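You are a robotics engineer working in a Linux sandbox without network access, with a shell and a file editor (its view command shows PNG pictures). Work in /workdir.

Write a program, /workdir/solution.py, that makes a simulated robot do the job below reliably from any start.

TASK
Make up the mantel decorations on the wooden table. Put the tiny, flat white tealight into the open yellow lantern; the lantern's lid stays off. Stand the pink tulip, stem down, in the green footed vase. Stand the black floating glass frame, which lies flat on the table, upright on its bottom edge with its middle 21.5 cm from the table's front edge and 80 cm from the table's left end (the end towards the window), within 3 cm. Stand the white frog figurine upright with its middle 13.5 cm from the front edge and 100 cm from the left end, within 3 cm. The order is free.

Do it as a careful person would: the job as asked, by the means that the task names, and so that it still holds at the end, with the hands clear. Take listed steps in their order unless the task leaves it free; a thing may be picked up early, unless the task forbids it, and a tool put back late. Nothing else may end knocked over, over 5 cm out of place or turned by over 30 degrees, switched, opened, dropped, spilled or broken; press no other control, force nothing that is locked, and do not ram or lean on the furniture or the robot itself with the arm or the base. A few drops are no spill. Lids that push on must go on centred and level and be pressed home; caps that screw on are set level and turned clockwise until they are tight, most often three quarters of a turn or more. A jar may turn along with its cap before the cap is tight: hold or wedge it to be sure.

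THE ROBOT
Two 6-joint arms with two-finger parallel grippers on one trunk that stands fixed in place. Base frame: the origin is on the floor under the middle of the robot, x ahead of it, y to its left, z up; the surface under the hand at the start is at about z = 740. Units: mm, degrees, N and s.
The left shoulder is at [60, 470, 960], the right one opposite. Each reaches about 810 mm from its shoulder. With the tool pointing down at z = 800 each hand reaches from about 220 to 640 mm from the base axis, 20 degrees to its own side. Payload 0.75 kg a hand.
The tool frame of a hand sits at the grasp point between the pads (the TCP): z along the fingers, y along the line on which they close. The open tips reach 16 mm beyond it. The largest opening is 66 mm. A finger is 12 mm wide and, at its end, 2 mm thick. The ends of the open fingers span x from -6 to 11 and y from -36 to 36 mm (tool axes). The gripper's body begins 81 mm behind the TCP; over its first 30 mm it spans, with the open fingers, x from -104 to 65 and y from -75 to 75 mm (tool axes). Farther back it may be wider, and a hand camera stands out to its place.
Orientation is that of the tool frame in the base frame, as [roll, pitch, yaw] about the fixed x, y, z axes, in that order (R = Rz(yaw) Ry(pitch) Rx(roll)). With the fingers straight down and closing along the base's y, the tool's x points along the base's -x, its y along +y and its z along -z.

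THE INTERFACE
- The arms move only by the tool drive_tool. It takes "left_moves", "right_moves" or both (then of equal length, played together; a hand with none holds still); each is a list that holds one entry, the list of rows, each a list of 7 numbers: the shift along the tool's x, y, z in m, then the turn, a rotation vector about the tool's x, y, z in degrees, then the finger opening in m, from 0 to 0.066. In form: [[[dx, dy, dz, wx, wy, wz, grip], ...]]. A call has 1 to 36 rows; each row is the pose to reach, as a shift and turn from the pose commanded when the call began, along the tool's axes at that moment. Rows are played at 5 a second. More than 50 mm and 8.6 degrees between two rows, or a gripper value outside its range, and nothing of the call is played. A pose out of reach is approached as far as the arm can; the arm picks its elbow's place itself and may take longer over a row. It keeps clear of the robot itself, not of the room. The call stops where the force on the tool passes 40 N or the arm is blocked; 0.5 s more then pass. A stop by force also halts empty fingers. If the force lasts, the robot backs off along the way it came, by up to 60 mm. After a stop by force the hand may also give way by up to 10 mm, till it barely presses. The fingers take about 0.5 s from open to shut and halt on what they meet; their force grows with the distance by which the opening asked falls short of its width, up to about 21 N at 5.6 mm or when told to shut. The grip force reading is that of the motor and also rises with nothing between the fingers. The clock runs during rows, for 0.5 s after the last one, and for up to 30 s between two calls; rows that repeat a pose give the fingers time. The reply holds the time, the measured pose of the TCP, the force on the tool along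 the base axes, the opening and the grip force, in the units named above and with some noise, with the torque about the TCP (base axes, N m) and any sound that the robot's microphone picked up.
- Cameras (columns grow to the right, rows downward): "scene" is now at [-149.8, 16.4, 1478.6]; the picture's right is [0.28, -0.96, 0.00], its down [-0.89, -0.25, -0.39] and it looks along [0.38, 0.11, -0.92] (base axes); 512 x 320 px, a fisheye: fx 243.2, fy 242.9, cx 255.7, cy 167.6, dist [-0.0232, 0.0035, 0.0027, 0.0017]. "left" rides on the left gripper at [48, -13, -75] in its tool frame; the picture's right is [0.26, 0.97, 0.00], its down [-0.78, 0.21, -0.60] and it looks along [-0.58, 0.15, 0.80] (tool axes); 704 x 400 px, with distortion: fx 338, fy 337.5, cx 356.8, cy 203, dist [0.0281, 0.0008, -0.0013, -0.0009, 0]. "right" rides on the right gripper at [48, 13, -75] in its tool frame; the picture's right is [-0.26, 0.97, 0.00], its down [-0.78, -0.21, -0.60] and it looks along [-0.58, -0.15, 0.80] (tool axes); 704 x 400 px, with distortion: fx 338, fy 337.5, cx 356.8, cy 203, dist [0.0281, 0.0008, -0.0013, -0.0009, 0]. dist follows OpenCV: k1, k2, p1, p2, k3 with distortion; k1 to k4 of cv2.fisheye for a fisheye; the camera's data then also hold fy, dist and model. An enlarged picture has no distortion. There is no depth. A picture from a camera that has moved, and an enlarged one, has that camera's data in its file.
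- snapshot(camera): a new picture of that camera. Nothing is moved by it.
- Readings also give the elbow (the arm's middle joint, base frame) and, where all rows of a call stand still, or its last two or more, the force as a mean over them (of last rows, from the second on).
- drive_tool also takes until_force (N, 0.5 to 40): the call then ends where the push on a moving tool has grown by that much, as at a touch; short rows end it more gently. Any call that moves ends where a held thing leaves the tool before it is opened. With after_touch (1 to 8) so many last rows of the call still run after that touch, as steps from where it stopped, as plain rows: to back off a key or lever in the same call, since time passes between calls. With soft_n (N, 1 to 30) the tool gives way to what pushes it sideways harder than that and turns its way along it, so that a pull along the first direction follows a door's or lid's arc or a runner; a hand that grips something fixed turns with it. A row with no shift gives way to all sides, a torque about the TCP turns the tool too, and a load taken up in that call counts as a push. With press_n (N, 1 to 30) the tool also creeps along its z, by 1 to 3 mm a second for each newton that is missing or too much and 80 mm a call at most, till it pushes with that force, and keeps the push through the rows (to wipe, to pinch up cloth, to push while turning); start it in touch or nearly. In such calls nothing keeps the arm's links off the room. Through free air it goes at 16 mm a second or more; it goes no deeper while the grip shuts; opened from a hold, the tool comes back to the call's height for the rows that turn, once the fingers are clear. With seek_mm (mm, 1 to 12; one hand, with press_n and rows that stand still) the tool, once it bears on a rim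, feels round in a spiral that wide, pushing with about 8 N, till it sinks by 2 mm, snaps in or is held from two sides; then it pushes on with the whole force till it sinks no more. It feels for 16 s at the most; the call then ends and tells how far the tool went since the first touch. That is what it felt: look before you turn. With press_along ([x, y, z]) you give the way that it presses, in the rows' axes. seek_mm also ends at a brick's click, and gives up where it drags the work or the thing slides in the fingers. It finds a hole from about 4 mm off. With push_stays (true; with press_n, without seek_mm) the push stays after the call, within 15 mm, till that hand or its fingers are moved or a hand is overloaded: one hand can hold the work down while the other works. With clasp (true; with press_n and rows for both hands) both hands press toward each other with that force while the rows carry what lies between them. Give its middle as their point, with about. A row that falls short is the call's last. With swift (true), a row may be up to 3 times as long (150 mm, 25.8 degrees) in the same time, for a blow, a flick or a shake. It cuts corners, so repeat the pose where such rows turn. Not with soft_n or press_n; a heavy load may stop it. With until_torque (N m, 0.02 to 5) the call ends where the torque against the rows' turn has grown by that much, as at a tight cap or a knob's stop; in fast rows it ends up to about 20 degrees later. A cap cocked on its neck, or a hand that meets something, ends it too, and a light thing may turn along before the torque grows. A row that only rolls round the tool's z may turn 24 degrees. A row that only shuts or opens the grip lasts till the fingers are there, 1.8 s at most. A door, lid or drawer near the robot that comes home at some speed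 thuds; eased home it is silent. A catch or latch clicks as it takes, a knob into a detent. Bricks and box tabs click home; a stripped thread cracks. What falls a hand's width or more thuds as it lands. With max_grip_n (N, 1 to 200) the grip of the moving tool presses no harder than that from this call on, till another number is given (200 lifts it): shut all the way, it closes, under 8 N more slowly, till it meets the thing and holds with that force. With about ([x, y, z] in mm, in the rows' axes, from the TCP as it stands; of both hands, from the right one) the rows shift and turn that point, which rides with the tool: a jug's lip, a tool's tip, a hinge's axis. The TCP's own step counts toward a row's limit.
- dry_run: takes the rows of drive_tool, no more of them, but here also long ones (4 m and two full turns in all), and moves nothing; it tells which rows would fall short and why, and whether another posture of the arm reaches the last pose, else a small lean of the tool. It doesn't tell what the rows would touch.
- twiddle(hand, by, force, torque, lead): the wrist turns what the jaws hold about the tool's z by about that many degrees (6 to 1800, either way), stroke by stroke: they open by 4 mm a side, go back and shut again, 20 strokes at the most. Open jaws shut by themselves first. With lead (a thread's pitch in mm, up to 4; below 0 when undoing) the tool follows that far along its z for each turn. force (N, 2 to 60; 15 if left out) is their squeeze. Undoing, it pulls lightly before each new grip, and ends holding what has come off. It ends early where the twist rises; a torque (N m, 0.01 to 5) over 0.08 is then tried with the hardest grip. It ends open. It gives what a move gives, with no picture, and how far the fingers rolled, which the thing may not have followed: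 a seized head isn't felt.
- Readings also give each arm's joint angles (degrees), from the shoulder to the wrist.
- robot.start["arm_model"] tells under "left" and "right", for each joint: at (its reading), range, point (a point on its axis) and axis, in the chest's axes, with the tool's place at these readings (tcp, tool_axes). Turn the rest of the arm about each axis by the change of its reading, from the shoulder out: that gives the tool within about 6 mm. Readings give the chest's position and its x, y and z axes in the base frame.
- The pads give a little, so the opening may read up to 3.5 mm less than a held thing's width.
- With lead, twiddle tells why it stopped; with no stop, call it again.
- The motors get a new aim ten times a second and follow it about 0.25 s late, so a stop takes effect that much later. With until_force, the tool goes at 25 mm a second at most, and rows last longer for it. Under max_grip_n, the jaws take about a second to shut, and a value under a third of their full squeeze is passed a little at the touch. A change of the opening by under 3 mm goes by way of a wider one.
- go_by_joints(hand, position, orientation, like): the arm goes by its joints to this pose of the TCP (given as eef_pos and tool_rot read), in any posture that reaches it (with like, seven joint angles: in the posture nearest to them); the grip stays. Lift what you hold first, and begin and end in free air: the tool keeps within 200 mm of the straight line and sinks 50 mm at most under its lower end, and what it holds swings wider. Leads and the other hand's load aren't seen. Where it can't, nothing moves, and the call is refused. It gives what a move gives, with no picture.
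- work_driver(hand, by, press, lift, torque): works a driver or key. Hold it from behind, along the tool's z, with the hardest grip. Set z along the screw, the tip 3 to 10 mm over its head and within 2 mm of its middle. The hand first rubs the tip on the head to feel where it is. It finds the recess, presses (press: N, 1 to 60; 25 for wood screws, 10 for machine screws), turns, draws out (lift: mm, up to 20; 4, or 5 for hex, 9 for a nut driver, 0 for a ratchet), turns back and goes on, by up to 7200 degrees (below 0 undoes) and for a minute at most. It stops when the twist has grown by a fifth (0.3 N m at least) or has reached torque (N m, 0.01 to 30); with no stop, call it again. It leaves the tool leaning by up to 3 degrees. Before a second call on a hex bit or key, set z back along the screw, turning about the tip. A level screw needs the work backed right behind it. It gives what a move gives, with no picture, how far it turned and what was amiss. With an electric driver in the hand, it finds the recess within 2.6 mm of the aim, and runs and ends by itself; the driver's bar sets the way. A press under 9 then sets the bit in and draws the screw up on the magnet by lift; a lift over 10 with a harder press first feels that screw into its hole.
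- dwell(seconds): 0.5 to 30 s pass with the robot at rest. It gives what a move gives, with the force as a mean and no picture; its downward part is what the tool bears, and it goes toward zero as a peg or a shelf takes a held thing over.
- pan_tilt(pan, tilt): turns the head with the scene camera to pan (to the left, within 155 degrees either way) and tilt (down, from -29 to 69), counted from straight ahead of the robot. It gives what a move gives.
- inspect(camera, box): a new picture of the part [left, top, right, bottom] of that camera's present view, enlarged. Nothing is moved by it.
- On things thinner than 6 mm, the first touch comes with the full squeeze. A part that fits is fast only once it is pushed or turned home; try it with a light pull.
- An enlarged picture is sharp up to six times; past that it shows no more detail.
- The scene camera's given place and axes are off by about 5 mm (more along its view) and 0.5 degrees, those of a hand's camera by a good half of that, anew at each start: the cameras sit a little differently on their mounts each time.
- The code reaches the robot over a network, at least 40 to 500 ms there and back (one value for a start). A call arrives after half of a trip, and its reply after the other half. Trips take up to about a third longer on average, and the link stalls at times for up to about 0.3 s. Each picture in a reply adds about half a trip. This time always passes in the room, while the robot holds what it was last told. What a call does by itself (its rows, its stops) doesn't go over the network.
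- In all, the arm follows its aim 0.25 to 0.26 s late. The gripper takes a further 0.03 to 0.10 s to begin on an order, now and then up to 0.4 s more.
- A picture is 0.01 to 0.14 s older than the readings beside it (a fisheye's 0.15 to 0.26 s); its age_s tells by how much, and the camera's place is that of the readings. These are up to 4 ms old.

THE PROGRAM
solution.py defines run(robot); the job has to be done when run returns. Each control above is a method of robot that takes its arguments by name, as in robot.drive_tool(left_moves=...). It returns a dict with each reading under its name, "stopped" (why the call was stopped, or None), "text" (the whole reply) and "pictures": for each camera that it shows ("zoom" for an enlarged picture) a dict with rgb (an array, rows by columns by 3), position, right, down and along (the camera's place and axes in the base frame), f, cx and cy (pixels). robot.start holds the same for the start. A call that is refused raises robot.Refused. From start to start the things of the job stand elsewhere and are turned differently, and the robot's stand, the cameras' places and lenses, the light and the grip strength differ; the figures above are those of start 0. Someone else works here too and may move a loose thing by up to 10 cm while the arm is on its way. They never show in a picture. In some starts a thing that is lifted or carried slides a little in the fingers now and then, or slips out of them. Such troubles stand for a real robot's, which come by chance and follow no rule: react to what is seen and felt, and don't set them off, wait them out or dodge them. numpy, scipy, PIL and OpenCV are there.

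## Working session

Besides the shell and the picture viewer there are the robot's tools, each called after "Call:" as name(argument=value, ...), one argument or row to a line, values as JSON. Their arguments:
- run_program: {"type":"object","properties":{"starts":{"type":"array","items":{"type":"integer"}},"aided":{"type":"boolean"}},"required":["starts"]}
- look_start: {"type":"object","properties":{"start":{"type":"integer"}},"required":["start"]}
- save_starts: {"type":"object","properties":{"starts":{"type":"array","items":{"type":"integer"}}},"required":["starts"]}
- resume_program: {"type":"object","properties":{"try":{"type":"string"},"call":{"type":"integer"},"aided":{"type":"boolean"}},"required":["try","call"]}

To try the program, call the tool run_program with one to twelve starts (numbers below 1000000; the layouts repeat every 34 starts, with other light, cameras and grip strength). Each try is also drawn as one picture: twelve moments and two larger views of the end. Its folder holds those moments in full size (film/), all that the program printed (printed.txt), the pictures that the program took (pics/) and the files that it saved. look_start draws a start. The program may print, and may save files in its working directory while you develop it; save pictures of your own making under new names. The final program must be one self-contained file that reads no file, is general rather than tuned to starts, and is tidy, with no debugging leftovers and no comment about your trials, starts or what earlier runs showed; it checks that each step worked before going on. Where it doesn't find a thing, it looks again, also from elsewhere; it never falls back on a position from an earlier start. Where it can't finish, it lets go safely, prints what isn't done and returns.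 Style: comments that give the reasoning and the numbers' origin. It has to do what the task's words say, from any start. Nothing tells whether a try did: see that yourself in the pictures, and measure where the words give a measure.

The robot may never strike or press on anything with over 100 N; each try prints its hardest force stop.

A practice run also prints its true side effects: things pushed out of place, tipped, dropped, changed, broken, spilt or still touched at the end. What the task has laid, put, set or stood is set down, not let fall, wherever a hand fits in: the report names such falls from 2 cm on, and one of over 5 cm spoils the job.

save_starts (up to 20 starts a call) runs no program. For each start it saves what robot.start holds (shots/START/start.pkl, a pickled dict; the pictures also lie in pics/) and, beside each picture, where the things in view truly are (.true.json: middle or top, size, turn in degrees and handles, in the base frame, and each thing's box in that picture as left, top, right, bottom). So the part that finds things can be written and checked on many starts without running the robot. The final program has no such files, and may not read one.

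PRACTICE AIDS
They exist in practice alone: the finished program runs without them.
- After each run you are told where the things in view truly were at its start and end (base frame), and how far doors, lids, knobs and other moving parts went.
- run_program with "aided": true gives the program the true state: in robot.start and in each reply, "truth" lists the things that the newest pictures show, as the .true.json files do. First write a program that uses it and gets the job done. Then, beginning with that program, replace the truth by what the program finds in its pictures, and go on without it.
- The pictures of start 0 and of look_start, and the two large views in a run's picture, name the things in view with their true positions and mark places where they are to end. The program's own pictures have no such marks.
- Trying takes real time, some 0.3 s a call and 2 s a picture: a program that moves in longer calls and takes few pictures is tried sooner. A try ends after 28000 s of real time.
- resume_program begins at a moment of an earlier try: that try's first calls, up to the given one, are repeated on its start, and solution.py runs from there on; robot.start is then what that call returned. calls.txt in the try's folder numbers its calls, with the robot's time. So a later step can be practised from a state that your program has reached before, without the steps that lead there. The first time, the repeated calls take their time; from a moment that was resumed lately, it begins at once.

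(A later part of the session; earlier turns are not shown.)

View /workdir/runs/037_start133/film.png

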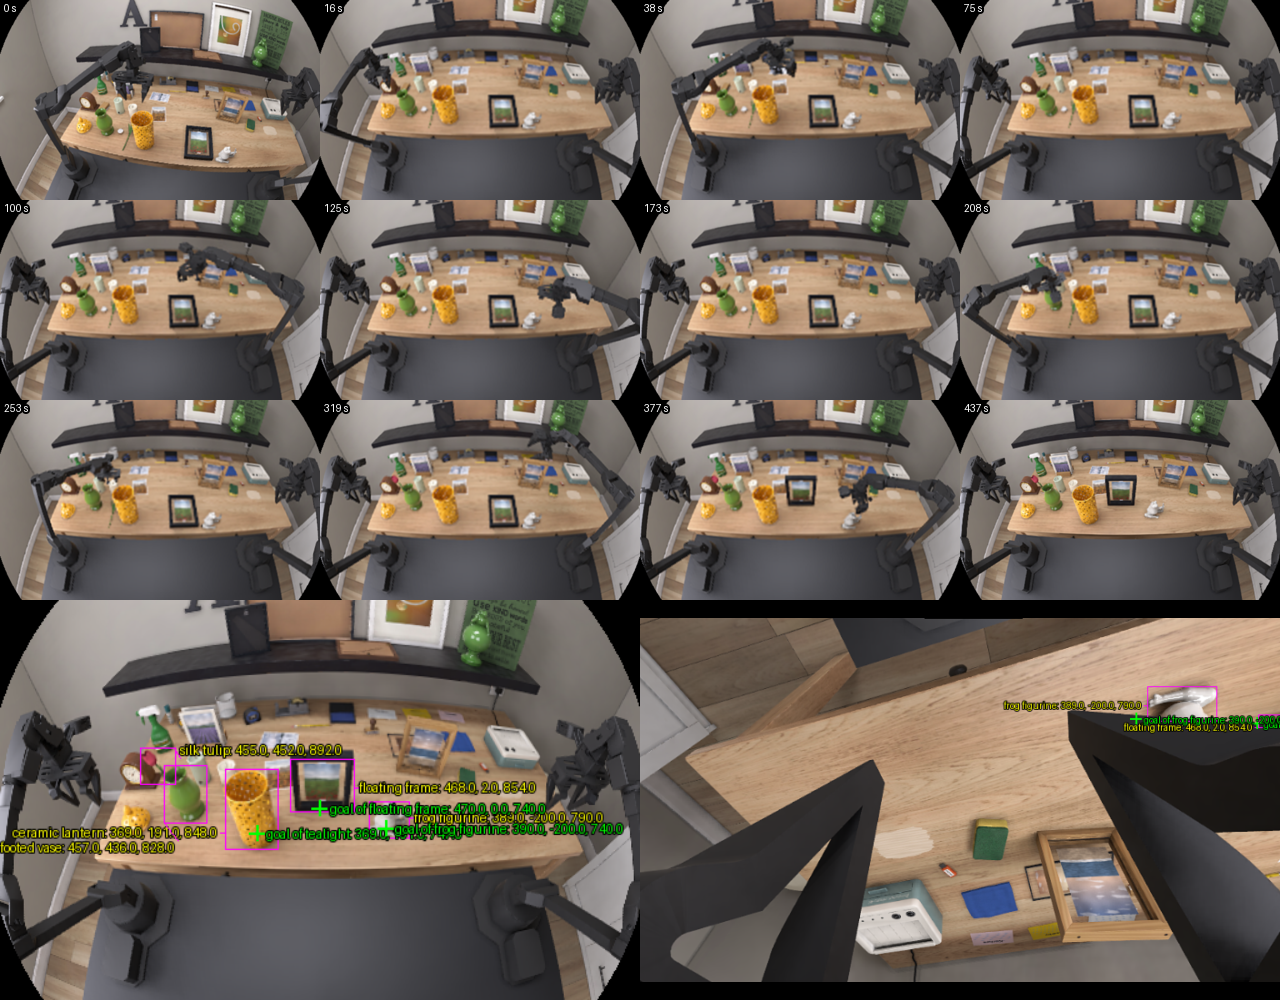

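```bash
cd /workdir && for r in runs/020_* runs/022_* runs/035_* runs/037_*; do echo $r $(grep -A1 "SOUND heard: thud" $r/log.txt | grep "truth tealight" | sed 's/.*truth tealight//'); done; echo; for r in runs/016_* runs/020_* runs/022_* runs/035_* runs/037_*; do grep -H "truth" $r/log.txt | grep -v "tulip\|tealight" | awk -F'[][]' '{split($2,a,",");split($4,b,","); d=sqrt((a[1]-b[1])^2+(a[2]-b[2])^2); if(d>25) print substr($1,6,70), $2, "->", $4, $5, int(d)}'; done | head -60
```

```text
runs/020_start104 [494.0, 213.0, 949.0] -> [494.0, 213.0, 753.0] yaw 132.0 tilt 0
runs/020_start105 [403.0, 140.0, 949.0] -> [403.0, 140.0, 753.0] yaw 124.0 tilt 0
runs/020_start106 [520.0, 200.0, 947.0] -> [520.0, 200.0, 753.0] yaw -36.0 tilt 0
runs/020_start107 [315.0, 169.0, 953.0] -> [314.0, 168.0, 753.0] yaw 92.0 tilt 0
runs/020_start108 [406.0, 75.0, 946.0] -> [406.0, 75.0, 753.0] yaw 131.0 tilt 0
runs/020_start109 [446.0, 155.0, 946.0] -> [446.0, 155.0, 753.0] yaw -36.0 tilt 0
runs/020_start110 [516.0, 139.0, 935.0] -> [514.0, 140.0, 753.0] yaw 141.0 tilt 0
runs/020_start128 [509.0, 39.0, 958.0] -> [509.0, 39.0, 753.0] yaw -158.0 tilt 0
runs/022_start104 [492.0, 213.0, 947.0] -> [492.0, 213.0, 753.0] yaw 132.0 tilt 0
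runs/022_start111 [391.0, 175.0, 947.0] -> [391.0, 175.0, 753.0] yaw -54.0 tilt 0
runs/022_start113 [433.0, 245.0, 949.0] -> [433.0, 245.0, 753.0] yaw 175.0 tilt 0
runs/022_start114 [479.0, 222.0, 945.0] -> [479.0, 222.0, 753.0] yaw -22.0 tilt 0
runs/022_start115 [469.0, 128.0, 950.0] -> [469.0, 128.0, 753.0] yaw 25.0 tilt 0
runs/022_start116 [452.0, 137.0, 944.0] -> [452.0, 137.0, 753.0] yaw 71.0 tilt 0
runs/022_start117 [454.0, 124.0, 946.0] -> [453.0, 124.0, 753.0] yaw 157.0 tilt 0
runs/022_start118 [433.0, 155.0, 947.0] -> [433.0, 156.0, 753.0] yaw -130.0 tilt 0
runs/035_start119 [371.0, 167.0, 947.0] -> [371.0, 167.0, 753.0] yaw -110.0 tilt 0
runs/035_start120 [428.0, 182.0, 947.0] -> [428.0, 181.0, 753.0] yaw -126.0 tilt 0
runs/035_start122
runs/035_start123 [444.0, 139.0, 944.0] -> [444.0, 139.0, 753.0] yaw 158.0 tilt 0
runs/035_start124 [412.0, 187.0, 947.0] -> [412.0, 187.0, 753.0] yaw -30.0 tilt 0
runs/035_start125 [516.0, 181.0, 946.0] -> [516.0, 180.0, 753.0] yaw 46.0 tilt 0
runs/035_start126
runs/035_start127 [343.0, 151.0, 951.0] -> [344.0, 151.0, 753.0] yaw -80.0 tilt 0
runs/037_start122 [315.0, 172.0, 943.0] -> [315.0, 172.0, 753.0] yaw 35.0 tilt 0
runs/037_start129 [427.0, 166.0, 947.0] -> [427.0, 166.0, 753.0] yaw -75.0 tilt 0
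runs/037_start130 [413.0, 184.0, 948.0] -> [413.0, 184.0, 753.0] yaw 148.0 tilt 0
runs/037_start131 [470.0, 123.0, 949.0] -> [470.0, 123.0, 753.0] yaw 68.0 tilt 0
runs/037_start132 [420.0, 151.0, 947.0] -> [420.0, 151.0, 753.0] yaw -55.0 tilt 0
runs/037_start133 [366.0, 194.0, 953.0] -> [350.0, 201.0, 753.0] yaw 48.0 tilt 0
runs/037_start135 [422.0, 179.0, 944.0] -> [422.0, 179.0, 753.0] yaw 179.0 tilt 0
runs/037_start136 [390.0, 147.0, 947.0] -> [390.0, 147.0, 753.0] yaw -179.0 tilt 0
runs/037_start148 [479.0, 220.0, 949.0] -> [479.0, 220.0, 753.0] yaw -123.0 tilt 0
runs/037_start150 [452.0, 141.0, 948.0] -> [452.0, 141.0, 753.0] yaw 71.0 tilt 0

016_start103/log.txt:  387 #158       truth frog figurine  352.0, -452.0, 790.0 -> 348.0, -506.0, 791.0  yaw -105.0 tilt 11 54
016_start103/log.txt:  388 #159       truth frog figurine  348.0, -506.0, 791.0 -> 391.0, -562.0, 772.0  yaw -111.0 tilt 90 70
016_start128/log.txt:  490 #217       truth frog figurine  408.0, -439.0, 790.0 -> 474.0, -473.0, 790.0  yaw -102.0 tilt 26 74
016_start128/log.txt:  492 #218       truth frog figurine  474.0, -473.0, 790.0 -> 530.0, -493.0, 772.0  yaw -90.0 tilt 90 59
016_start128/log.txt:  724 #353       truth frog figurine  526.0, -493.0, 772.0 -> 562.0, -493.0, 775.0  yaw -94.0 tilt 85 36
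016_start128/log.txt: 1084 #562       truth frog figurine  599.0, -505.0, 773.0 -> 604.0, -530.0, 773.0  yaw -134.0 tilt 99 25
020_start104/log.txt:  442 #202      truth floating frame  489.0, -11.0, 855.0 -> 409.0, -591.0, 784.0  yaw 6.0 tilt 105 585
020_start105/log.txt:  415 #213        truth frog figurine  443.0, -425.0, 790.0 -> 493.0, -430.0, 790.0  yaw -100.0 tilt 0 50
020_start107/log.txt:  478 #185        truth frog figurine  419.0, -322.0, 790.0 -> 354.0, -375.0, 773.0  yaw -76.0 tilt 100 83
020_start108/log.txt:   38 #24     truth ceramic lantern  440.0, 150.0, 848.0 -> 405.0, 73.0, 848.0  yaw 20.0 tilt 0 84
022_start104/log.txt:  494 #236       truth frog figurine  449.0, -204.0, 791.0 -> 518.0, -206.0, 772.0  yaw -70.0 tilt 90 69
022_start111/log.txt:  406 #193        truth frog figurine  376.0, -432.0, 790.0 -> 425.0, -513.0, 776.0  yaw -95.0 tilt 98 94
022_start114/log.txt:  476 #211       truth frog figurine  399.0, -149.0, 791.0 -> 465.0, -151.0, 772.0  yaw -74.0 tilt 91 66
022_start116/log.txt:  430 #183        truth frog figurine  413.0, -470.0, 790.0 -> 550.0, -464.0, 772.0  yaw -72.0 tilt 94 137
022_start117/log.txt:  431 #179        truth frog figurine  519.0, -491.0, 790.0 -> 489.0, -429.0, 790.0  yaw -84.0 tilt 0 68
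035_start119/log.txt:  409 #183        truth frog figurine  370.0, -446.0, 790.0 -> 347.0, -536.0, 772.0  yaw -108.0 tilt 90 92
035_start120/log.txt:  431 #202       truth frog figurine  262.0, -445.0, 790.0 -> 254.0, -501.0, 790.0  yaw -96.0 tilt 0 56
035_start120/log.txt:  432 #203       truth frog figurine  254.0, -501.0, 790.0 -> 251.0, -539.0, 790.0  yaw -97.0 tilt 0 38
035_start123/log.txt:  405 #189        truth frog figurine  395.0, -436.0, 790.0 -> 337.0, -390.0, 790.0  yaw -86.0 tilt 0 74
037_start131/log.txt:  407 #184       truth frog figurine  370.0, -401.0, 790.0 -> 412.0, -336.0, 790.0  yaw -85.0 tilt 33 77
037_start131/log.txt:  408 #185       truth frog figurine  412.0, -336.0, 790.0 -> 461.0, -321.0, 772.0  yaw -75.0 tilt 90 51
037_start133/log.txt:  179 #64       truth footed vase  410.0, 460.0, 828.0 -> 457.0, 436.0, 828.0  yaw -92.0 tilt 0 52
```

```bash
cd /workdir && (WHICH=vase python dev/mc.py 0 40 > /tmp/m1.txt 2>&1 &) ; WHICH=lantern python dev/mc.py 40 80 > /tmp/m2.txt 2>&1; sleep 30; cat /tmp/m1.txt /tmp/m2.txt
```

```text
Still running in the background as job /tmp/bash_jobs.1000/2d684b785c43 (pid 8186).
```

```bash
cd /workdir && cat /tmp/m1.txt /tmp/m2.txt | cut -c1-130; grep -n "tealight" runs/035_start126/log.txt | cut -c1-180 | head -20; grep -n "SOUND" runs/035_start126/log.txt
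```

```text
0 L28 vase [40. 10.] teal 18 tulip 13 frame 18/16 t0 frog 18/13 t0 (6s)
1 L16 vase [60. 76.] teal 18 tulip 13 frame 18/11 t0 frog 18/14 t0 (8s)
2 L28 vase [ 18. -42.] teal 18 tulip 8 frame 18/16 t0 frog 18/13 t0 (8s)
3 L27 vase [ 24. -71.] teal 15 tulip 13 frame 18/14 t20 frog 18/13 t0 (14s)
4 L24 vase [-65.   9.] teal 12 tulip 13 frame 18/16 t0 frog 18/14 t0 (10s)
5 L22 vase [-57.  -5.] teal 15 tulip 13 frame 18/16 t0 frog 18/14 t0 (17s)
6 L15 vase [-42.  46.] teal 18 tulip 13 frame 18/15 t10 frog 18/13 t0 (8s)
7 L32 vase [  9. -53.] teal 11 tulip TROUBLE no hand has room to take the t (6s)
8 L24 vase [-51.  42.] teal 18 tulip 13 frame 18/16 t0 frog 18/14 t0 (9s)
9 L14 vase [ 79. -46.] teal 18 tulip stem15 18 frame 18/16 t0 frog 18/13 t0 (11s)
10 L26 vase [ 23. -43.] teal 18 tulip stem7 18 frame 18/10 t0 frog 18/13 t0 (11s)
11 L4 vase [-34. -25.] teal 15 tulip stem7 18 frame 18/14 t20 frog 18/13 t0 (12s)
12 L20 vase [19. 47.] teal 15 tulip 13 frame 18/16 t10 frog 18/13 t0 (10s)
13 L30 vase [ 21. -52.] teal 15 tulip stem7 18 frame 18/16 t0 frog 18/13 t0 (13s)
14 L5 vase [-27. -88.] teal TROUBLE no hand has room to take the t (1s)
15 L31 vase [-24.  35.] teal 18 tulip 13 frame 18/14 t0 frog 18/14 t0 (6s)
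16 L18 vase [51. 34.] teal 18 tulip 13 frame 18/16 t0 frog 18/13 t0 (11s)
17 L25 vase [-49.  43.] teal 18 tulip 13 frame 18/16 t0 frog 18/14 t0 (7s)
18 L30 vase [-9. 44.] teal 15 tulip stem7 18 frame 18/16 t0 frog 18/13 t0 (14s)
19 L20 vase [-7. 43.] teal 9 tulip 13 frame 18/16 t10 frog 18/13 t0 (10s)
20 L30 vase [51. 49.] teal 15 tulip stem7 18 frame 18/16 t0 frog 18/13 t0 (12s)
21 L10 vase [39. 89.] teal 18 tulip 13 frame 18/16 t0 frog 18/14 t0 (9s)
22 L26 vase [18. 86.] teal 18 tulip 13 frame 18/10 t0 frog 18/13 t0 (13s)
23 L1 vase [32. 34.] teal 18 tulip 13 frame 18/16 t0 frog 18/13 t0 (10s)
24 L13 vase [-63. -32.] teal TROUBLE no hand has room to take the t (1s)
25 L17 vase [13. 61.] teal 18 tulip 13 frame 18/16 t0 frog 18/13 t0 (7s)
26 L29 vase [75. 34.] teal 18 tulip 13 frame 18/15 t10 frog 18/13 t0 (8s)
27 L0 vase [43. 41.] teal 18 tulip 13 frame 18/11 t0 frog 18/14 t0 (11s)
28 L22 vase [  4. -42.] teal 17 tulip 13 frame 18/16 t0 frog 18/14 t0 (16s)
29 L31 vase [-56.  -7.] teal 18 tulip 13 frame 18/14 t0 frog 18/14 t0 (6s)
30 L3 vase [ 40. -44.] teal 18 tulip stem-4 18 frame 18/16 t0 frog 18/13 t0 (7s)
31 L18 vase [-32. -60.] teal TROUBLE no hand has room to take the t (0s)
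32 L29 vase [ 97. -17.] teal 18 tulip 13 frame 18/15 t10 frog 18/13 t0 (4s)
33 L29 vase [ 46. -30.] teal 11 tulip 13 frame 18/15 t10 frog 18/13 t0 (6s)
34 L2 vase [ 22. -90.] teal 18 tulip stem7 18 frame 18/14 t20 frog 18/13 t0 (11s)
35 L3 vase [51. 84.] teal 18 tulip 13 frame 18/16 t0 frog 18/13 t0 (7s)
36 L13 vase [ 50. -40.] teal 18 tulip stem7 18 frame 18/16 t0 frog 18/13 t0 (7s)
37 L5 vase [-94.  30.] teal 15 tulip 13 frame 18/16 t10 frog 18/14 t0 (8s)
38 L8 vase [-14. -77.] teal 12 tulip stem11 18 frame 18/15 t10 frog 18/13 t0 (11s)
39 L33 vase [38. 44.] teal 15 tulip 13 frame 18/16 t0 frog 18/13 t0 (12s)
40 L19 lantern [ 41. -16.] teal 14 tulip 13 frame 18/15 t10 frog 18/13 t0 (6s)
41 L22 lantern [ 39. -46.] teal 18 tulip 13 frame 18/6 t20 frog 18/11 t0 (37s)
42 L3 lantern [ 52. -64.] teal 15 tulip 10 frame 18/8 t0 frog 18/13 t0 (32s)
43 L17 lantern [90. 11.] teal 15 tulip stem9 18 frame 18/16 t0 frog 18/13 t0 (14s)
44 L22 lantern [-81.  55.] teal 4 tulip 11 frame 18/16 t0 frog 18/14 t0 (16s)
45 L31 lantern [  8. -88.] teal 17 tulip 13 frame 18/12 t20 frog 18/14 t0 (32s)
46 L17 lantern [-11. -86.] teal 15 tulip 13 frame 18/12 t10 frog 18/13 t0 (13s)
47 L3 lantern [-45.  10.] teal 15 tulip TROUBLE the left arm finds no free rou (15s)
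48 L4 lantern [ 49. -57.] teal 18 tulip 13 frame 18/10 t20 frog 18/13 t0 (15s)
49 L1 lantern [-60.  49.] teal TROUBLE no hand has room to take the t (1s)
50 L26 lantern [-26. -35.] teal 18 tulip 13 frame 18/10 t0 frog 18/13 t0 (14s)
51 L13 lantern [-61.  33.] teal 18 tulip stem11 17 frame 18/16 t0 frog 18/13 t0 (16s)
52 L32 lantern [ 63. -13.] teal 18 tulip TROUBLE the left arm finds no free rou (16s)
53 L25 lantern [86. -1.] teal 18 tulip 13 frame 18/16 t0 frog 18/14 t0 (9s)
54 L10 lantern [-77.  22.] teal 18 tulip 6 frame 18/16 t0 frog 18/14 t0 (8s)
55 L32 lantern [  2. -82.] teal 18 tulip 13 frame TROUBLE no hand has room to take the f (63s)
56 L12 lantern [ 83. -10.] teal 15 tulip 13 frame 18/15 t20 frog 18/14 t0 (8s)
57 L2 lantern [ 33. -51.] teal 15 tulip 13 frame 18/14 t20 frog 18/13 t0 (8s)
58 L17 lantern [ 50. -44.] teal 15 tulip 13 frame 18/16 t0 frog 18/13 t0 (8s)
59 L26 lantern [22. 34.] teal 18 tulip stem7 18 frame 18/10 t0 frog 18/13 t0 (14s)
60 L5 lantern [94. 34.] teal 15 tulip stem7 18 frame 18/16 t0 frog 18/14 t0 (10s)
61 L14 lantern [-39. -73.] teal 18 tulip 13 frame 18/-4 t20 frog 18/13 t0 (45s)
62 L15 lantern [ 11. -56.] teal 15 tulip 13 frame 18/-2 t10 frog 18/13 t0 (21s)
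63 L15 lantern [-85.  51.] teal 18 tulip 13 frame 18/15 t10 frog 18/13 t0 (6s)
64 L17 lantern [ 71. -18.] teal 15 tulip 13 frame 18/16 t0 frog 18/13 t0 (5s)
65 L5 lantern [-38.  38.] teal 15 tulip 13 frame 18/16 t0 frog 18/14 t0 (5s)
66 L32 lantern [69. 34.] teal 18 tulip stem7 18 frame 18/16 t0 frog 18/13 t0 (6s)
67 L26 lantern [-58.  -5.] teal 14 tulip 13 frame 18/10 t0 frog 18/13 t0 (7s)
68 L16 lantern [-36. -69.] teal 18 tulip 13 frame 18/11 t10 frog 18/14 t0 (9s)
69 L1 lantern [ 56. -63.] teal 18 tulip 13 frame TROUBLE no hand has room to take the f (45s)
70 L21 lantern [-51.  14.] teal 18 tulip 10 frame 18/15 t10 frog 18/13 t0 (6s)
71 L32 lantern [  5. -78.] teal 18 tulip 13 frame TROUBLE no hand has room to take the f (44s)
72 L32 lantern [ 46. -11.] teal 18 tulip 13 frame 18/16 t0 frog 18/13 t0 (5s)
73 L27 lantern [89. 18.] teal 18 tulip 13 frame 18/14 t20 frog 18/13 t0 (8s)
74 L6 lantern [-36. -72.] teal 18 tulip 13 frame 18/12 t10 frog 18/14 t0 (8s)
75 L22 lantern [-42. -70.] teal 18 tulip 13 frame 18/12 t10 frog 18/14 t0 (8s)
76 L19 lantern [-34. -76.] teal 14 tulip 13 frame 18/4 t10 frog 18/13 t0 (49s)
77 L2 lantern [-38. -29.] teal 18 tulip 13 frame 18/14 t20 frog 18/13 t0 (6s)
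78 L24 lantern [ 37. -40.] teal 18 tulip 13 frame 18/16 t10 frog 18/14 t0 (6s)
79 L3 lantern [ 37. -20.] teal 15 tulip stem7 18 frame 18/16 t0 frog 18/13 t0 (8s)
8:  141 #61     upd tealight seen err [ 4.9 -0.2] moved 0 yaw 0
9:  141 #61  tealight_done  -> False (0s)
13:  191 #75    come_in tealight gap 18 tilt 0 n5 q[-5, 12, 148, 0, 20, -35] miss [-1.4 -0.6 -0.8] F [-3.7 -1.6  7.2] -> True (24s)
14:  192 #76       truth tealight [279.0, 490.0, 748.0] -> [281.0, 493.0, 749.0] yaw -73.0 tilt 1
16:  195 #77      held tealight in tool [3.5 1.2 8.9] tilt 1 w 36.4 z 807
18:  208 #87      truth tealight [316.0, 239.0, 949.0] -> [316.0, 239.0, 753.0] yaw -88.0 tilt 0
19:  213 #90  put_tealight  -> None (88s)
21:  218 #94  tealight_done  -> True (12s)
72:  462 #241  tealight_done  -> True (9s)
45:  347 #165   SOUND heard: thud
```

Call:
run_program(
  starts=[201,202,203,204,205,206,207,208,209,210,211,212],
  aided=true,
)

```text
start 201: the program ran to its end; ended at 597 s after 248 calls; force stops 0; side effects: none; picture: runs/038_start201/film.png
truly, at the start (base frame, mm): tealight middle [415.0, 365.0, 748.0], turned -93.0 degrees; ceramic lantern middle [369.0, 191.0, 848.0], turned 7.0 degrees; silk tulip middle [416.0, 309.0, 751.0], turned -90.0 degrees; footed vase middle [410.0, 460.0, 828.0], turned -92.0 degrees; floating frame middle [404.0, -130.0, 755.0], turned 90.0 degrees; framing table top [575.0, -100.0, 740.0], turned -90.0 degrees; frog figurine middle [311.0, -293.0, 790.0], turned -90.0 degrees; glazed poppy photo middle [403.0, -130.0, 756.0], turned 90.0 degrees; floating frame pane middle [403.0, -130.0, 754.0], turned 90.0 degrees
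truly, at the end (base frame, mm): tealight middle [368.0, 192.0, 753.0], turned -63.0 degrees; ceramic lantern middle [369.0, 191.0, 848.0], turned 7.0 degrees; silk tulip middle [414.0, 442.0, 891.0], turned 177.0 degrees; footed vase middle [410.0, 460.0, 828.0], turned -92.0 degrees; floating frame middle [467.0, 1.0, 854.0], turned 90.0 degrees; frog figurine middle [388.0, -199.0, 790.0], turned -91.0 degrees
truly, parts that move: green candle key slides from 0 (shut) to 2 (open) mm: -0 at the start, -0 to -0 on the way, -0 at the end; cream candle key slides from 0 (shut) to 2 (open) mm: -0 at the start, -0 to -0 on the way, -0 at the end; left framing table drawer slides from 0 (shut) to 685 (open) mm: 0 at the start, 0 to 0 on the way, 0 at the end; minute hand turns from 0 (shut) to 360 (open) degrees: 0 at the start, 0 to 0 on the way, 0 at the end; right framing table drawer slides from 0 (shut) to 685 (open) mm: 0 at the start, 0 to 0 on the way, 0 at the end
Putting the frame upright at its place: the right arm was stopped: stopped in row 12 (right hand): the held thing left the tool; the commanded pose is now the measured one.
All four decorations are in place.

start 202: the program ran to its end; ended at 554 s after 272 calls; force stops 0; side effects: none; picture: runs/038_start202/film.png
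truly, at the start (base frame, mm): tealight middle [317.0, 193.0, 748.0], turned -45.0 degrees; ceramic lantern middle [420.0, 150.0, 848.0], turned -90.0 degrees; silk tulip middle [366.0, 259.0, 751.0], turned -90.0 degrees; footed vase middle [314.0, 390.0, 828.0], turned 177.0 degrees; floating frame middle [354.0, -180.0, 755.0], turned 90.0 degrees; framing table top [525.0, -150.0, 740.0], turned -90.0 degrees; frog figurine middle [390.0, -491.0, 790.0], turned -90.0 degrees; glazed poppy photo middle [353.0, -180.0, 756.0], turned 90.0 degrees; floating frame pane middle [353.0, -180.0, 754.0], turned 90.0 degrees; top rail middle [457.0, -180.0, 755.0], turned 90.0 degrees
truly, at the end (base frame, mm): tealight middle [420.0, 149.0, 753.0], turned -150.0 degrees; ceramic lantern middle [420.0, 150.0, 848.0], turned -90.0 degrees; silk tulip middle [313.0, 371.0, 891.0], turned 163.0 degrees; footed vase middle [314.0, 390.0, 828.0], turned 177.0 degrees; floating frame middle [398.0, -55.0, 854.0], turned 90.0 degrees; frog figurine middle [330.0, -261.0, 790.0], turned 15.0 degrees; lantern lid middle [350.0, 600.0, 790.0], turned -90.0 degrees; top rail middle [580.0, -400.0, 957.0], turned 78.0 degrees
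truly, parts that move: cream candle key slides from 0 (shut) to 2 (open) mm: -0 at the start, -0 to -0 on the way, -0 at the end; minute hand turns from 0 (shut) to 360 (open) degrees: 0 at the start, 0 to 0 on the way, 0 at the end; second hand turns from 0 (shut) to 360 (open) degrees: -0 at the start, -0 to -0 on the way, -0 at the end; hour hand turns from 0 (shut) to 360 (open) degrees: -0 at the start, -0 to -0 on the way, -0 at the end; green candle key slides from 0 (shut) to 2 (open) mm: -0 at the start, -0 to -0 on the way, -0 at the end; walnut frame easel leg turns from 0 (shut) to 32 (open) degrees: -0 at the start, -0 to -0 on the way, -0 at the end; right framing table drawer slides from 0 (shut) to 685 (open) mm: 0 at the start, 0 to 0 on the way, 0 at the end; power key slides from 0 (shut) to 2 (open) mm: -0 at the start, -0 to -0 on the way, -0 at the end
Putting the frog at its place: the frog has tipped over.
All four decorations are in place.

start 203: the program ran to its end; ended at 432 s after 218 calls; force stops 0; side effects: none; picture: runs/038_start203/film.png
truly, at the start (base frame, mm): tealight middle [310.0, 229.0, 748.0], turned 150.0 degrees; ceramic lantern middle [423.0, 181.0, 848.0], turned 162.0 degrees; silk tulip middle [416.0, 309.0, 751.0], turned -90.0 degrees; footed vase middle [328.0, 459.0, 828.0], turned -72.0 degrees; floating frame middle [404.0, -130.0, 755.0], turned 90.0 degrees; framing table top [575.0, -100.0, 740.0], turned -90.0 degrees; frog figurine middle [370.0, -399.0, 790.0], turned -90.0 degrees; glazed poppy photo middle [403.0, -130.0, 756.0], turned 90.0 degrees; floating frame pane middle [403.0, -130.0, 754.0], turned 90.0 degrees
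truly, at the end (base frame, mm): tealight middle [421.0, 182.0, 753.0], turned 180.0 degrees; ceramic lantern middle [423.0, 181.0, 848.0], turned 162.0 degrees; silk tulip middle [321.0, 476.0, 893.0], turned -132.0 degrees; footed vase middle [328.0, 459.0, 828.0], turned -72.0 degrees; floating frame middle [472.0, -5.0, 854.0], turned 90.0 degrees; framing table top [575.0, -100.0, 740.0], turned -90.0 degrees; frog figurine middle [387.0, -204.0, 790.0], turned -89.0 degrees
truly, parts that move: green candle key slides from 0 (shut) to 2 (open) mm: -0 at the start, -0 to -0 on the way, -0 at the end; minute hand turns from 0 (shut) to 360 (open) degrees: 0 at the start, 0 to 0 on the way, 0 at the end; second hand turns from 0 (shut) to 360 (open) degrees: -0 at the start, -0 to -0 on the way, -0 at the end; cream candle key slides from 0 (shut) to 2 (open) mm: -0 at the start, -0 to -0 on the way, -0 at the end; left framing table drawer slides from 0 (shut) to 685 (open) mm: 0 at the start, 0 to 0 on the way, 0 at the end; right framing table drawer slides from 0 (shut) to 685 (open) mm: 0 at the start, 0 to 0 on the way, 0 at the end
All four decorations are in place.

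start 204: the program ran to its end; ended at 482 s after 233 calls; force stops 0; side effects: none; picture: runs/038_start204/film.png
truly, at the start (base frame, mm): tealight middle [350.0, 417.0, 748.0], turned -89.0 degrees; ceramic lantern middle [393.0, 147.0, 848.0], turned 119.0 degrees; silk tulip middle [416.0, 259.0, 751.0], turned -90.0 degrees; footed vase middle [462.0, 419.0, 828.0], turned 161.0 degrees; floating frame middle [404.0, -180.0, 755.0], turned 90.0 degrees; framing table top [575.0, -150.0, 740.0], turned -90.0 degrees; frog figurine middle [375.0, -340.0, 790.0], turned -90.0 degrees; glazed poppy photo middle [403.0, -180.0, 756.0], turned 90.0 degrees; floating frame pane middle [403.0, -180.0, 754.0], turned 90.0 degrees
truly, at the end (base frame, mm): tealight middle [391.0, 148.0, 753.0], turned -179.0 degrees; ceramic lantern middle [393.0, 147.0, 848.0], turned 118.0 degrees; silk tulip middle [449.0, 409.0, 892.0], turned -33.0 degrees; footed vase middle [462.0, 419.0, 828.0], turned 161.0 degrees; floating frame middle [461.0, -46.0, 854.0], turned 90.0 degrees; frog figurine middle [386.0, -248.0, 790.0], turned -89.0 degrees
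truly, parts that move: green candle key slides from 0 (shut) to 2 (open) mm: -0 at the start, -0 to -0 on the way, -0 at the end; cream candle key slides from 0 (shut) to 2 (open) mm: -0 at the start, -0 to -0 on the way, -0 at the end; minute hand turns from 0 (shut) to 360 (open) degrees: 0 at the start, 0 to 0 on the way, 0 at the end; hour hand turns from 0 (shut) to 360 (open) degrees: -0 at the start, -0 to -0 on the way, -0 at the end; second hand turns from 0 (shut) to 360 (open) degrees: -0 at the start, -0 to -0 on the way, -0 at the end; left framing table drawer slides from 0 (shut) to 685 (open) mm: 0 at the start, 0 to 0 on the way, 0 at the end; right framing table drawer slides from 0 (shut) to 685 (open) mm: 0 at the start, 0 to 0 on the way, 0 at the end
All four decorations are in place.

start 205: the program ran to its end; ended at 436 s after 209 calls; force stops 0; side effects: none; picture: runs/038_start205/film.png
truly, at the start (base frame, mm): tealight middle [290.0, 350.0, 748.0], turned -90.0 degrees; ceramic lantern middle [362.0, 181.0, 848.0], turned -68.0 degrees; silk tulip middle [366.0, 309.0, 751.0], turned -90.0 degrees; footed vase middle [302.0, 456.0, 828.0], turned -40.0 degrees; floating frame middle [354.0, -130.0, 755.0], turned 90.0 degrees; framing table top [525.0, -100.0, 740.0], turned -90.0 degrees; frog figurine middle [352.0, -452.0, 790.0], turned -90.0 degrees; top rail middle [580.0, -350.0, 957.0], turned 78.0 degrees; glazed beach photo middle [580.0, -350.0, 853.0], turned 78.0 degrees
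truly, at the end (base frame, mm): tealight middle [366.0, 183.0, 753.0], turned -36.0 degrees; ceramic lantern middle [362.0, 181.0, 848.0], turned -68.0 degrees; silk tulip middle [318.0, 446.0, 892.0], turned -137.0 degrees; footed vase middle [302.0, 456.0, 828.0], turned -40.0 degrees; floating frame middle [413.0, -2.0, 854.0], turned 90.0 degrees; framing table top [525.0, -100.0, 740.0], turned -90.0 degrees; frog figurine middle [333.0, -205.0, 790.0], turned -90.0 degrees
truly, parts that move: green candle key slides from 0 (shut) to 2 (open) mm: -0 at the start, -0 to -0 on the way, -0 at the end; cream candle key slides from 0 (shut) to 2 (open) mm: -0 at the start, -0 to -0 on the way, -0 at the end; right framing table drawer slides from 0 (shut) to 685 (open) mm: 0 at the start, 0 to 0 on the way, 0 at the end
All four decorations are in place.

start 206: the program ran to its end; ended at 897 s after 454 calls; force stops 0; side effects: none; picture: runs/038_start206/film.png
truly, at the start (base frame, mm): tealight middle [325.0, 435.0, 748.0], turned 146.0 degrees; ceramic lantern middle [495.0, 211.0, 848.0], turned -176.0 degrees; silk tulip middle [466.0, 309.0, 751.0], turned -90.0 degrees; footed vase middle [434.0, 499.0, 828.0], turned 23.0 degrees; floating frame middle [454.0, -130.0, 755.0], turned 90.0 degrees; framing table top [625.0, -100.0, 740.0], turned -90.0 degrees; frog figurine middle [388.0, -441.0, 790.0], turned -90.0 degrees; top rail middle [680.0, -350.0, 957.0], turned 78.0 degrees
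truly, at the end (base frame, mm): tealight middle [496.0, 227.0, 753.0], turned 132.0 degrees; ceramic lantern middle [495.0, 211.0, 848.0], turned -176.0 degrees; silk tulip middle [450.0, 501.0, 892.0], turned 112.0 degrees; footed vase middle [434.0, 499.0, 828.0], turned 23.0 degrees; floating frame middle [491.0, -130.0, 755.0], turned 90.0 degrees; framing table top [625.0, -100.0, 740.0], turned -90.0 degrees; frog figurine middle [388.0, -441.0, 790.0], turned -90.0 degrees
truly, parts that move: green candle key slides from 0 (shut) to 2 (open) mm: -0 at the start, -0 to -0 on the way, -0 at the end; cream candle key slides from 0 (shut) to 2 (open) mm: -0 at the start, -0 to -0 on the way, -0 at the end; minute hand turns from 0 (shut) to 360 (open) degrees: 0 at the start, 0 to 0 on the way, 0 at the end; second hand turns from 0 (shut) to 360 (open) degrees: -0 at the start, -0 to -0 on the way, -0 at the end; hour hand turns from 0 (shut) to 360 (open) degrees: -0 at the start, -0 to -0 on the way, -0 at the end; left framing table drawer slides from 0 (shut) to 685 (open) mm: 0 at the start, 0 to 0 on the way, 0 at the end; winding key turns from 0 (shut) to 360 (open) degrees: 0 at the start, 0 to 0 on the way, 0 at the end
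Putting the frame upright at its place: the right arm was stopped: stopped in row 17 (right hand): the held thing left the tool; the commanded pose is now the measured one.
Putting the frame upright at its place: no hand has room to take the frame to its place.
Putting the frame upright at its place: no hand has room to take the frame to its place.
Putting the frame upright at its place: no hand has room to take the frame to its place.
Putting the frog at its place: no hand has room to take the frog to its place.
Putting the frog at its place: no hand has room to take the frog to its place.
Putting the frog at its place: no hand has room to take the frog to its place.
Putting the frog at its place: no hand has room to take the frog to its place.
Putting the frame upright at its place: no hand has room to take the frame to its place.
Putting the frame upright at its place: no hand has room to take the frame to its place.
Putting the frame upright at its place: no hand has room to take the frame to its place.
Putting the frog at its place: no hand has room to take the frog to its place.
Putting the frog at its place: no hand has room to take the frog to its place.
Putting the frog at its place: no hand has room to take the frog to its place.
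Putting the frame upright at its place: no hand has room to take the frame to its place.
Putting the frame upright at its place: no hand has room to take the frame to its place.
Putting the frog at its place: no hand has room to take the frog to its place.
Putting the frog at its place: no hand has room to take the frog to its place.
Not done: putting the frame upright at its place; the frog at its place.

start 207: the program ran to its end; ended at 606 s after 284 calls; force stops 0; side effects: none; picture: runs/038_start207/film.png
truly, at the start (base frame, mm): tealight middle [290.0, 366.0, 748.0], turned -146.0 degrees; ceramic lantern middle [403.0, 138.0, 848.0], turned 15.0 degrees; silk tulip middle [366.0, 259.0, 751.0], turned -90.0 degrees; footed vase middle [410.0, 371.0, 828.0], turned -155.0 degrees; floating frame middle [354.0, -180.0, 755.0], turned 90.0 degrees; framing table top [525.0, -150.0, 740.0], turned -90.0 degrees; frog figurine middle [443.0, -425.0, 790.0], turned -90.0 degrees; glazed poppy photo middle [353.0, -180.0, 756.0], turned 90.0 degrees; floating frame pane middle [353.0, -180.0, 754.0], turned 90.0 degrees; top rail middle [457.0, -180.0, 755.0], turned 90.0 degrees
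truly, at the end (base frame, mm): tealight middle [402.0, 139.0, 753.0], turned 78.0 degrees; ceramic lantern middle [403.0, 138.0, 848.0], turned 15.0 degrees; silk tulip middle [429.0, 369.0, 891.0], turned -105.0 degrees; footed vase middle [410.0, 371.0, 828.0], turned -155.0 degrees; floating frame middle [419.0, -55.0, 854.0], turned 88.0 degrees; frog figurine middle [339.0, -256.0, 790.0], turned -90.0 degrees; lantern lid middle [350.0, 600.0, 790.0], turned -90.0 degrees
truly, parts that move: cream candle key slides from 0 (shut) to 2 (open) mm: -0 at the start, -0 to -0 on the way, -0 at the end; green candle key slides from 0 (shut) to 2 (open) mm: -0 at the start, -0 to -0 on the way, -0 at the end; minute hand turns from 0 (shut) to 360 (open) degrees: 0 at the start, 0 to 0 on the way, 0 at the end; second hand turns from 0 (shut) to 360 (open) degrees: -0 at the start, -0 to -0 on the way, -0 at the end; hour hand turns from 0 (shut) to 360 (open) degrees: -0 at the start, -0 to -0 on the way, -0 at the end; walnut frame easel leg turns from 0 (shut) to 32 (open) degrees: -0 at the start, -0 to -0 on the way, -0 at the end; right framing table drawer slides from 0 (shut) to 685 (open) mm: 0 at the start, 0 to 0 on the way, 0 at the end
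Putting the tealight into the lantern: the fingers closed to 0 mm: that is not the tealight.
All four decorations are in place.

start 208: the program ran to its end; ended at 599 s after 256 calls; force stops 0; side effects: none; picture: runs/038_start208/film.png
truly, at the start (base frame, mm): tealight middle [403.0, 246.0, 748.0], turned 30.0 degrees; ceramic lantern middle [520.0, 200.0, 848.0], turned -90.0 degrees; silk tulip middle [466.0, 309.0, 751.0], turned -90.0 degrees; footed vase middle [403.0, 457.0, 828.0], turned -51.0 degrees; floating frame middle [454.0, -130.0, 755.0], turned 90.0 degrees; framing table top [625.0, -100.0, 740.0], turned -90.0 degrees; frog figurine middle [474.0, -459.0, 790.0], turned -90.0 degrees; glazed poppy photo middle [453.0, -130.0, 756.0], turned 90.0 degrees; floating frame pane middle [453.0, -130.0, 754.0], turned 90.0 degrees
truly, at the end (base frame, mm): tealight middle [520.0, 201.0, 753.0], turned 71.0 degrees; ceramic lantern middle [520.0, 200.0, 848.0], turned -90.0 degrees; silk tulip middle [422.0, 455.0, 892.0], turned -133.0 degrees; footed vase middle [403.0, 457.0, 828.0], turned -51.0 degrees; floating frame middle [515.0, -4.0, 854.0], turned 89.0 degrees; framing table top [625.0, -100.0, 740.0], turned -90.0 degrees; frog figurine middle [437.0, -207.0, 790.0], turned -89.0 degrees
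truly, parts that move: green candle key slides from 0 (shut) to 2 (open) mm: -0 at the start, -0 to -0 on the way, -0 at the end; minute hand turns from 0 (shut) to 360 (open) degrees: 0 at the start, 0 to 0 on the way, 0 at the end; second hand turns from 0 (shut) to 360 (open) degrees: -0 at the start, -0 to -0 on the way, -0 at the end; hour hand turns from 0 (shut) to 360 (open) degrees: -0 at the start, -0 to -0 on the way, -0 at the end; cream candle key slides from 0 (shut) to 2 (open) mm: -0 at the start, -0 to -0 on the way, -0 at the end; left framing table drawer slides from 0 (shut) to 685 (open) mm: 0 at the start, 0 to 0 on the way, 0 at the end; right framing table drawer slides from 0 (shut) to 685 (open) mm: 0 at the start, 0 to 0 on the way, 0 at the end; power key slides from 0 (shut) to 2 (open) mm: -0 at the start, -0 to -0 on the way, -0 at the end
All four decorations are in place.

start 209: the program ran to its end; ended at 438 s after 221 calls; force stops 0; side effects: none; picture: runs/038_start209/film.png
truly, at the start (base frame, mm): tealight middle [265.0, 432.0, 748.0], turned 107.0 degrees; ceramic lantern middle [317.0, 167.0, 848.0], turned 164.0 degrees; silk tulip middle [366.0, 309.0, 751.0], turned -90.0 degrees; footed vase middle [391.0, 494.0, 828.0], turned -35.0 degrees; floating frame middle [354.0, -130.0, 755.0], turned 90.0 degrees; framing table top [525.0, -100.0, 740.0], turned -90.0 degrees; frog figurine middle [419.0, -322.0, 790.0], turned -90.0 degrees; top rail middle [580.0, -350.0, 957.0], turned 78.0 degrees; flameless candle middle [530.0, 320.0, 791.0], turned -90.0 degrees; glazed beach photo middle [580.0, -350.0, 853.0], turned 78.0 degrees; flameless candle middle [550.0, 430.0, 806.0],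 turned -90.0 degrees; floating frame middle [580.0, -350.0, 854.0], turned 78.0 degrees
truly, at the end (base frame, mm): tealight middle [317.0, 168.0, 753.0], turned 76.0 degrees; ceramic lantern middle [317.0, 167.0, 848.0], turned 164.0 degrees; silk tulip middle [389.0, 514.0, 896.0], turned -157.0 degrees; footed vase middle [391.0, 494.0, 828.0], turned -35.0 degrees; floating frame middle [424.0, -10.0, 854.0], turned 90.0 degrees; frog figurine middle [337.0, -211.0, 790.0], turned -91.0 degrees
truly, parts that move: green candle key slides from 0 (shut) to 2 (open) mm: -0 at the start, -0 to -0 on the way, -0 at the end; cream candle key slides from 0 (shut) to 2 (open) mm: -0 at the start, -0 to -0 on the way, -0 at the end; minute hand turns from 0 (shut) to 360 (open) degrees: 0 at the start, 0 to 0 on the way, 0 at the end; second hand turns from 0 (shut) to 360 (open) degrees: -0 at the start, -0 to -0 on the way, -0 at the end; hour hand turns from 0 (shut) to 360 (open) degrees: -0 at the start, -0 to -0 on the way, -0 at the end; walnut frame easel leg turns from 0 (shut) to 32 (open) degrees: -0 at the start, -0 to -0 on the way, -0 at the end; winding key turns from 0 (shut) to 360 (open) degrees: 0 at the start, 0 to 0 on the way, 0 at the end; right framing table drawer slides from 0 (shut) to 685 (open) mm: 0 at the start, 0 to 0 on the way, 0 at the end
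All four decorations are in place.

start 210: the program ran to its end; ended at 453 s after 215 calls; force stops 0; side effects: none; picture: runs/038_start210/film.png
truly, at the start (base frame, mm): tealight middle [327.0, 374.0, 748.0], turned 161.0 degrees; ceramic lantern middle [440.0, 150.0, 848.0], turned 22.0 degrees; silk tulip middle [466.0, 259.0, 751.0], turned -90.0 degrees; footed vase middle [508.0, 398.0, 828.0], turned 1.0 degrees; floating frame middle [454.0, -180.0, 755.0], turned 90.0 degrees; framing table top [625.0, -150.0, 740.0], turned -90.0 degrees; frog figurine middle [444.0, -349.0, 790.0], turned -90.0 degrees; glazed poppy photo middle [453.0, -180.0, 756.0], turned 90.0 degrees; floating frame pane middle [453.0, -180.0, 754.0], turned 90.0 degrees
truly, at the end (base frame, mm): tealight middle [441.0, 150.0, 753.0], turned 131.0 degrees; ceramic lantern middle [440.0, 150.0, 848.0], turned 22.0 degrees; silk tulip middle [516.0, 381.0, 891.0], turned -170.0 degrees; footed vase middle [508.0, 398.0, 828.0], turned 1.0 degrees; floating frame middle [522.0, -49.0, 854.0], turned 90.0 degrees; frog figurine middle [439.0, -249.0, 790.0], turned -91.0 degrees
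truly, parts that move: green candle key slides from 0 (shut) to 2 (open) mm: -0 at the start, -0 to -0 on the way, -0 at the end; minute hand turns from 0 (shut) to 360 (open) degrees: 0 at the start, 0 to 0 on the way, 0 at the end; hour hand turns from 0 (shut) to 360 (open) degrees: -0 at the start, -0 to -0 on the way, -0 at the end; cream candle key slides from 0 (shut) to 2 (open) mm: -0 at the start, -0 to -0 on the way, -0 at the end; left framing table drawer slides from 0 (shut) to 685 (open) mm: 0 at the start, 0 to 0 on the way, 0 at the end; second hand turns from 0 (shut) to 360 (open) degrees: -0 at the start, -0 to -0 on the way, -0 at the end; winding key turns from 0 (shut) to 360 (open) degrees: 0 at the start, 0 to 0 on the way, 0 at the end; right framing table drawer slides from 0 (shut) to 685 (open) mm: 0 at the start, 0 to 0 on the way, 0 at the end
All four decorations are in place.

start 211: the program ran to its end; ended at 558 s after 252 calls; force stops 0; side effects: none; picture: runs/038_start211/film.png
truly, at the start (base frame, mm): tealight middle [349.0, 359.0, 748.0], turned -6.0 degrees; ceramic lantern middle [447.0, 154.0, 848.0], turned 4.0 degrees; silk tulip middle [466.0, 259.0, 751.0], turned -90.0 degrees; footed vase middle [522.0, 428.0, 828.0], turned -106.0 degrees; floating frame middle [454.0, -180.0, 755.0], turned 90.0 degrees; framing table top [625.0, -150.0, 740.0], turned -90.0 degrees; frog figurine middle [432.0, -444.0, 790.0], turned -90.0 degrees; glazed poppy photo middle [453.0, -180.0, 756.0], turned 90.0 degrees; floating frame pane middle [453.0, -180.0, 754.0], turned 90.0 degrees
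truly, at the end (base frame, mm): tealight middle [446.0, 157.0, 753.0], turned -36.0 degrees; ceramic lantern middle [447.0, 154.0, 848.0], turned 4.0 degrees; silk tulip middle [537.0, 415.0, 892.0], turned -148.0 degrees; footed vase middle [522.0, 428.0, 828.0], turned -106.0 degrees; floating frame middle [516.0, -54.0, 854.0], turned 90.0 degrees; frog figurine middle [437.0, -254.0, 790.0], turned -90.0 degrees
truly, parts that move: green candle key slides from 0 (shut) to 2 (open) mm: -0 at the start, -0 to -0 on the way, -0 at the end; minute hand turns from 0 (shut) to 360 (open) degrees: 0 at the start, 0 to 0 on the way, 0 at the end; second hand turns from 0 (shut) to 360 (open) degrees: -0 at the start, -0 to -0 on the way, -0 at the end; hour hand turns from 0 (shut) to 360 (open) degrees: -0 at the start, -0 to -0 on the way, -0 at the end; left framing table drawer slides from 0 (shut) to 685 (open) mm: 0 at the start, 0 to 0 on the way, 0 at the end; cream candle key slides from 0 (shut) to 2 (open) mm: -0 at the start, -0 to -0 on the way, -0 at the end; winding key turns from 0 (shut) to 360 (open) degrees: 0 at the start, 0 to 0 on the way, 0 at the end; right framing table drawer slides from 0 (shut) to 685 (open) mm: 0 at the start, 0 to 0 on the way, 0 at the end
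Putting the frame upright at its place: the right arm was stopped: stopped in row 9 (right hand): the held thing left the tool; the commanded pose is now the measured one.
All four decorations are in place.

start 212: the program ran to its end; ended at 419 s after 221 calls; force stops 0; side effects: none; picture: runs/038_start212/film.png
truly, at the start (base frame, mm): tealight middle [328.0, 434.0, 748.0], turned -146.0 degrees; ceramic lantern middle [516.0, 140.0, 848.0], turned 72.0 degrees; silk tulip middle [466.0, 259.0, 751.0], turned -90.0 degrees; footed vase middle [484.0, 415.0, 828.0], turned 98.0 degrees; floating frame middle [454.0, -180.0, 755.0], turned 90.0 degrees; framing table top [625.0, -150.0, 740.0], turned -90.0 degrees; frog figurine middle [475.0, -368.0, 790.0], turned -90.0 degrees; glazed poppy photo middle [453.0, -180.0, 756.0], turned 90.0 degrees; floating frame pane middle [453.0, -180.0, 754.0], turned 90.0 degrees
truly, at the end (base frame, mm): tealight middle [514.0, 140.0, 753.0], turned 124.0 degrees; ceramic lantern middle [516.0, 140.0, 848.0], turned 72.0 degrees; silk tulip middle [484.0, 431.0, 892.0], turned -166.0 degrees; footed vase middle [484.0, 415.0, 828.0], turned 98.0 degrees; floating frame middle [523.0, -54.0, 854.0], turned 91.0 degrees; frog figurine middle [437.0, -252.0, 790.0], turned -87.0 degrees
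truly, parts that move: green candle key slides from 0 (shut) to 2 (open) mm: -0 at the start, -0 to -0 on the way, -0 at the end; minute hand turns from 0 (shut) to 360 (open) degrees: 0 at the start, 0 to 0 on the way, 0 at the end; hour hand turns from 0 (shut) to 360 (open) degrees: -0 at the start, -0 to -0 on the way, -0 at the end; left framing table drawer slides from 0 (shut) to 685 (open) mm: 0 at the start, 0 to 0 on the way, 0 at the end; second hand turns from 0 (shut) to 360 (open) degrees: -0 at the start, -0 to -0 on the way, -0 at the end; cream candle key slides from 0 (shut) to 2 (open) mm: -0 at the start, -0 to -0 on the way, -0 at the end; winding key turns from 0 (shut) to 360 (open) degrees: 0 at the start, 0 to 0 on the way, 0 at the end; right framing table drawer slides from 0 (shut) to 685 (open) mm: 0 at the start, 0 to 0 on the way, 0 at the end
All four decorations are in place.
```

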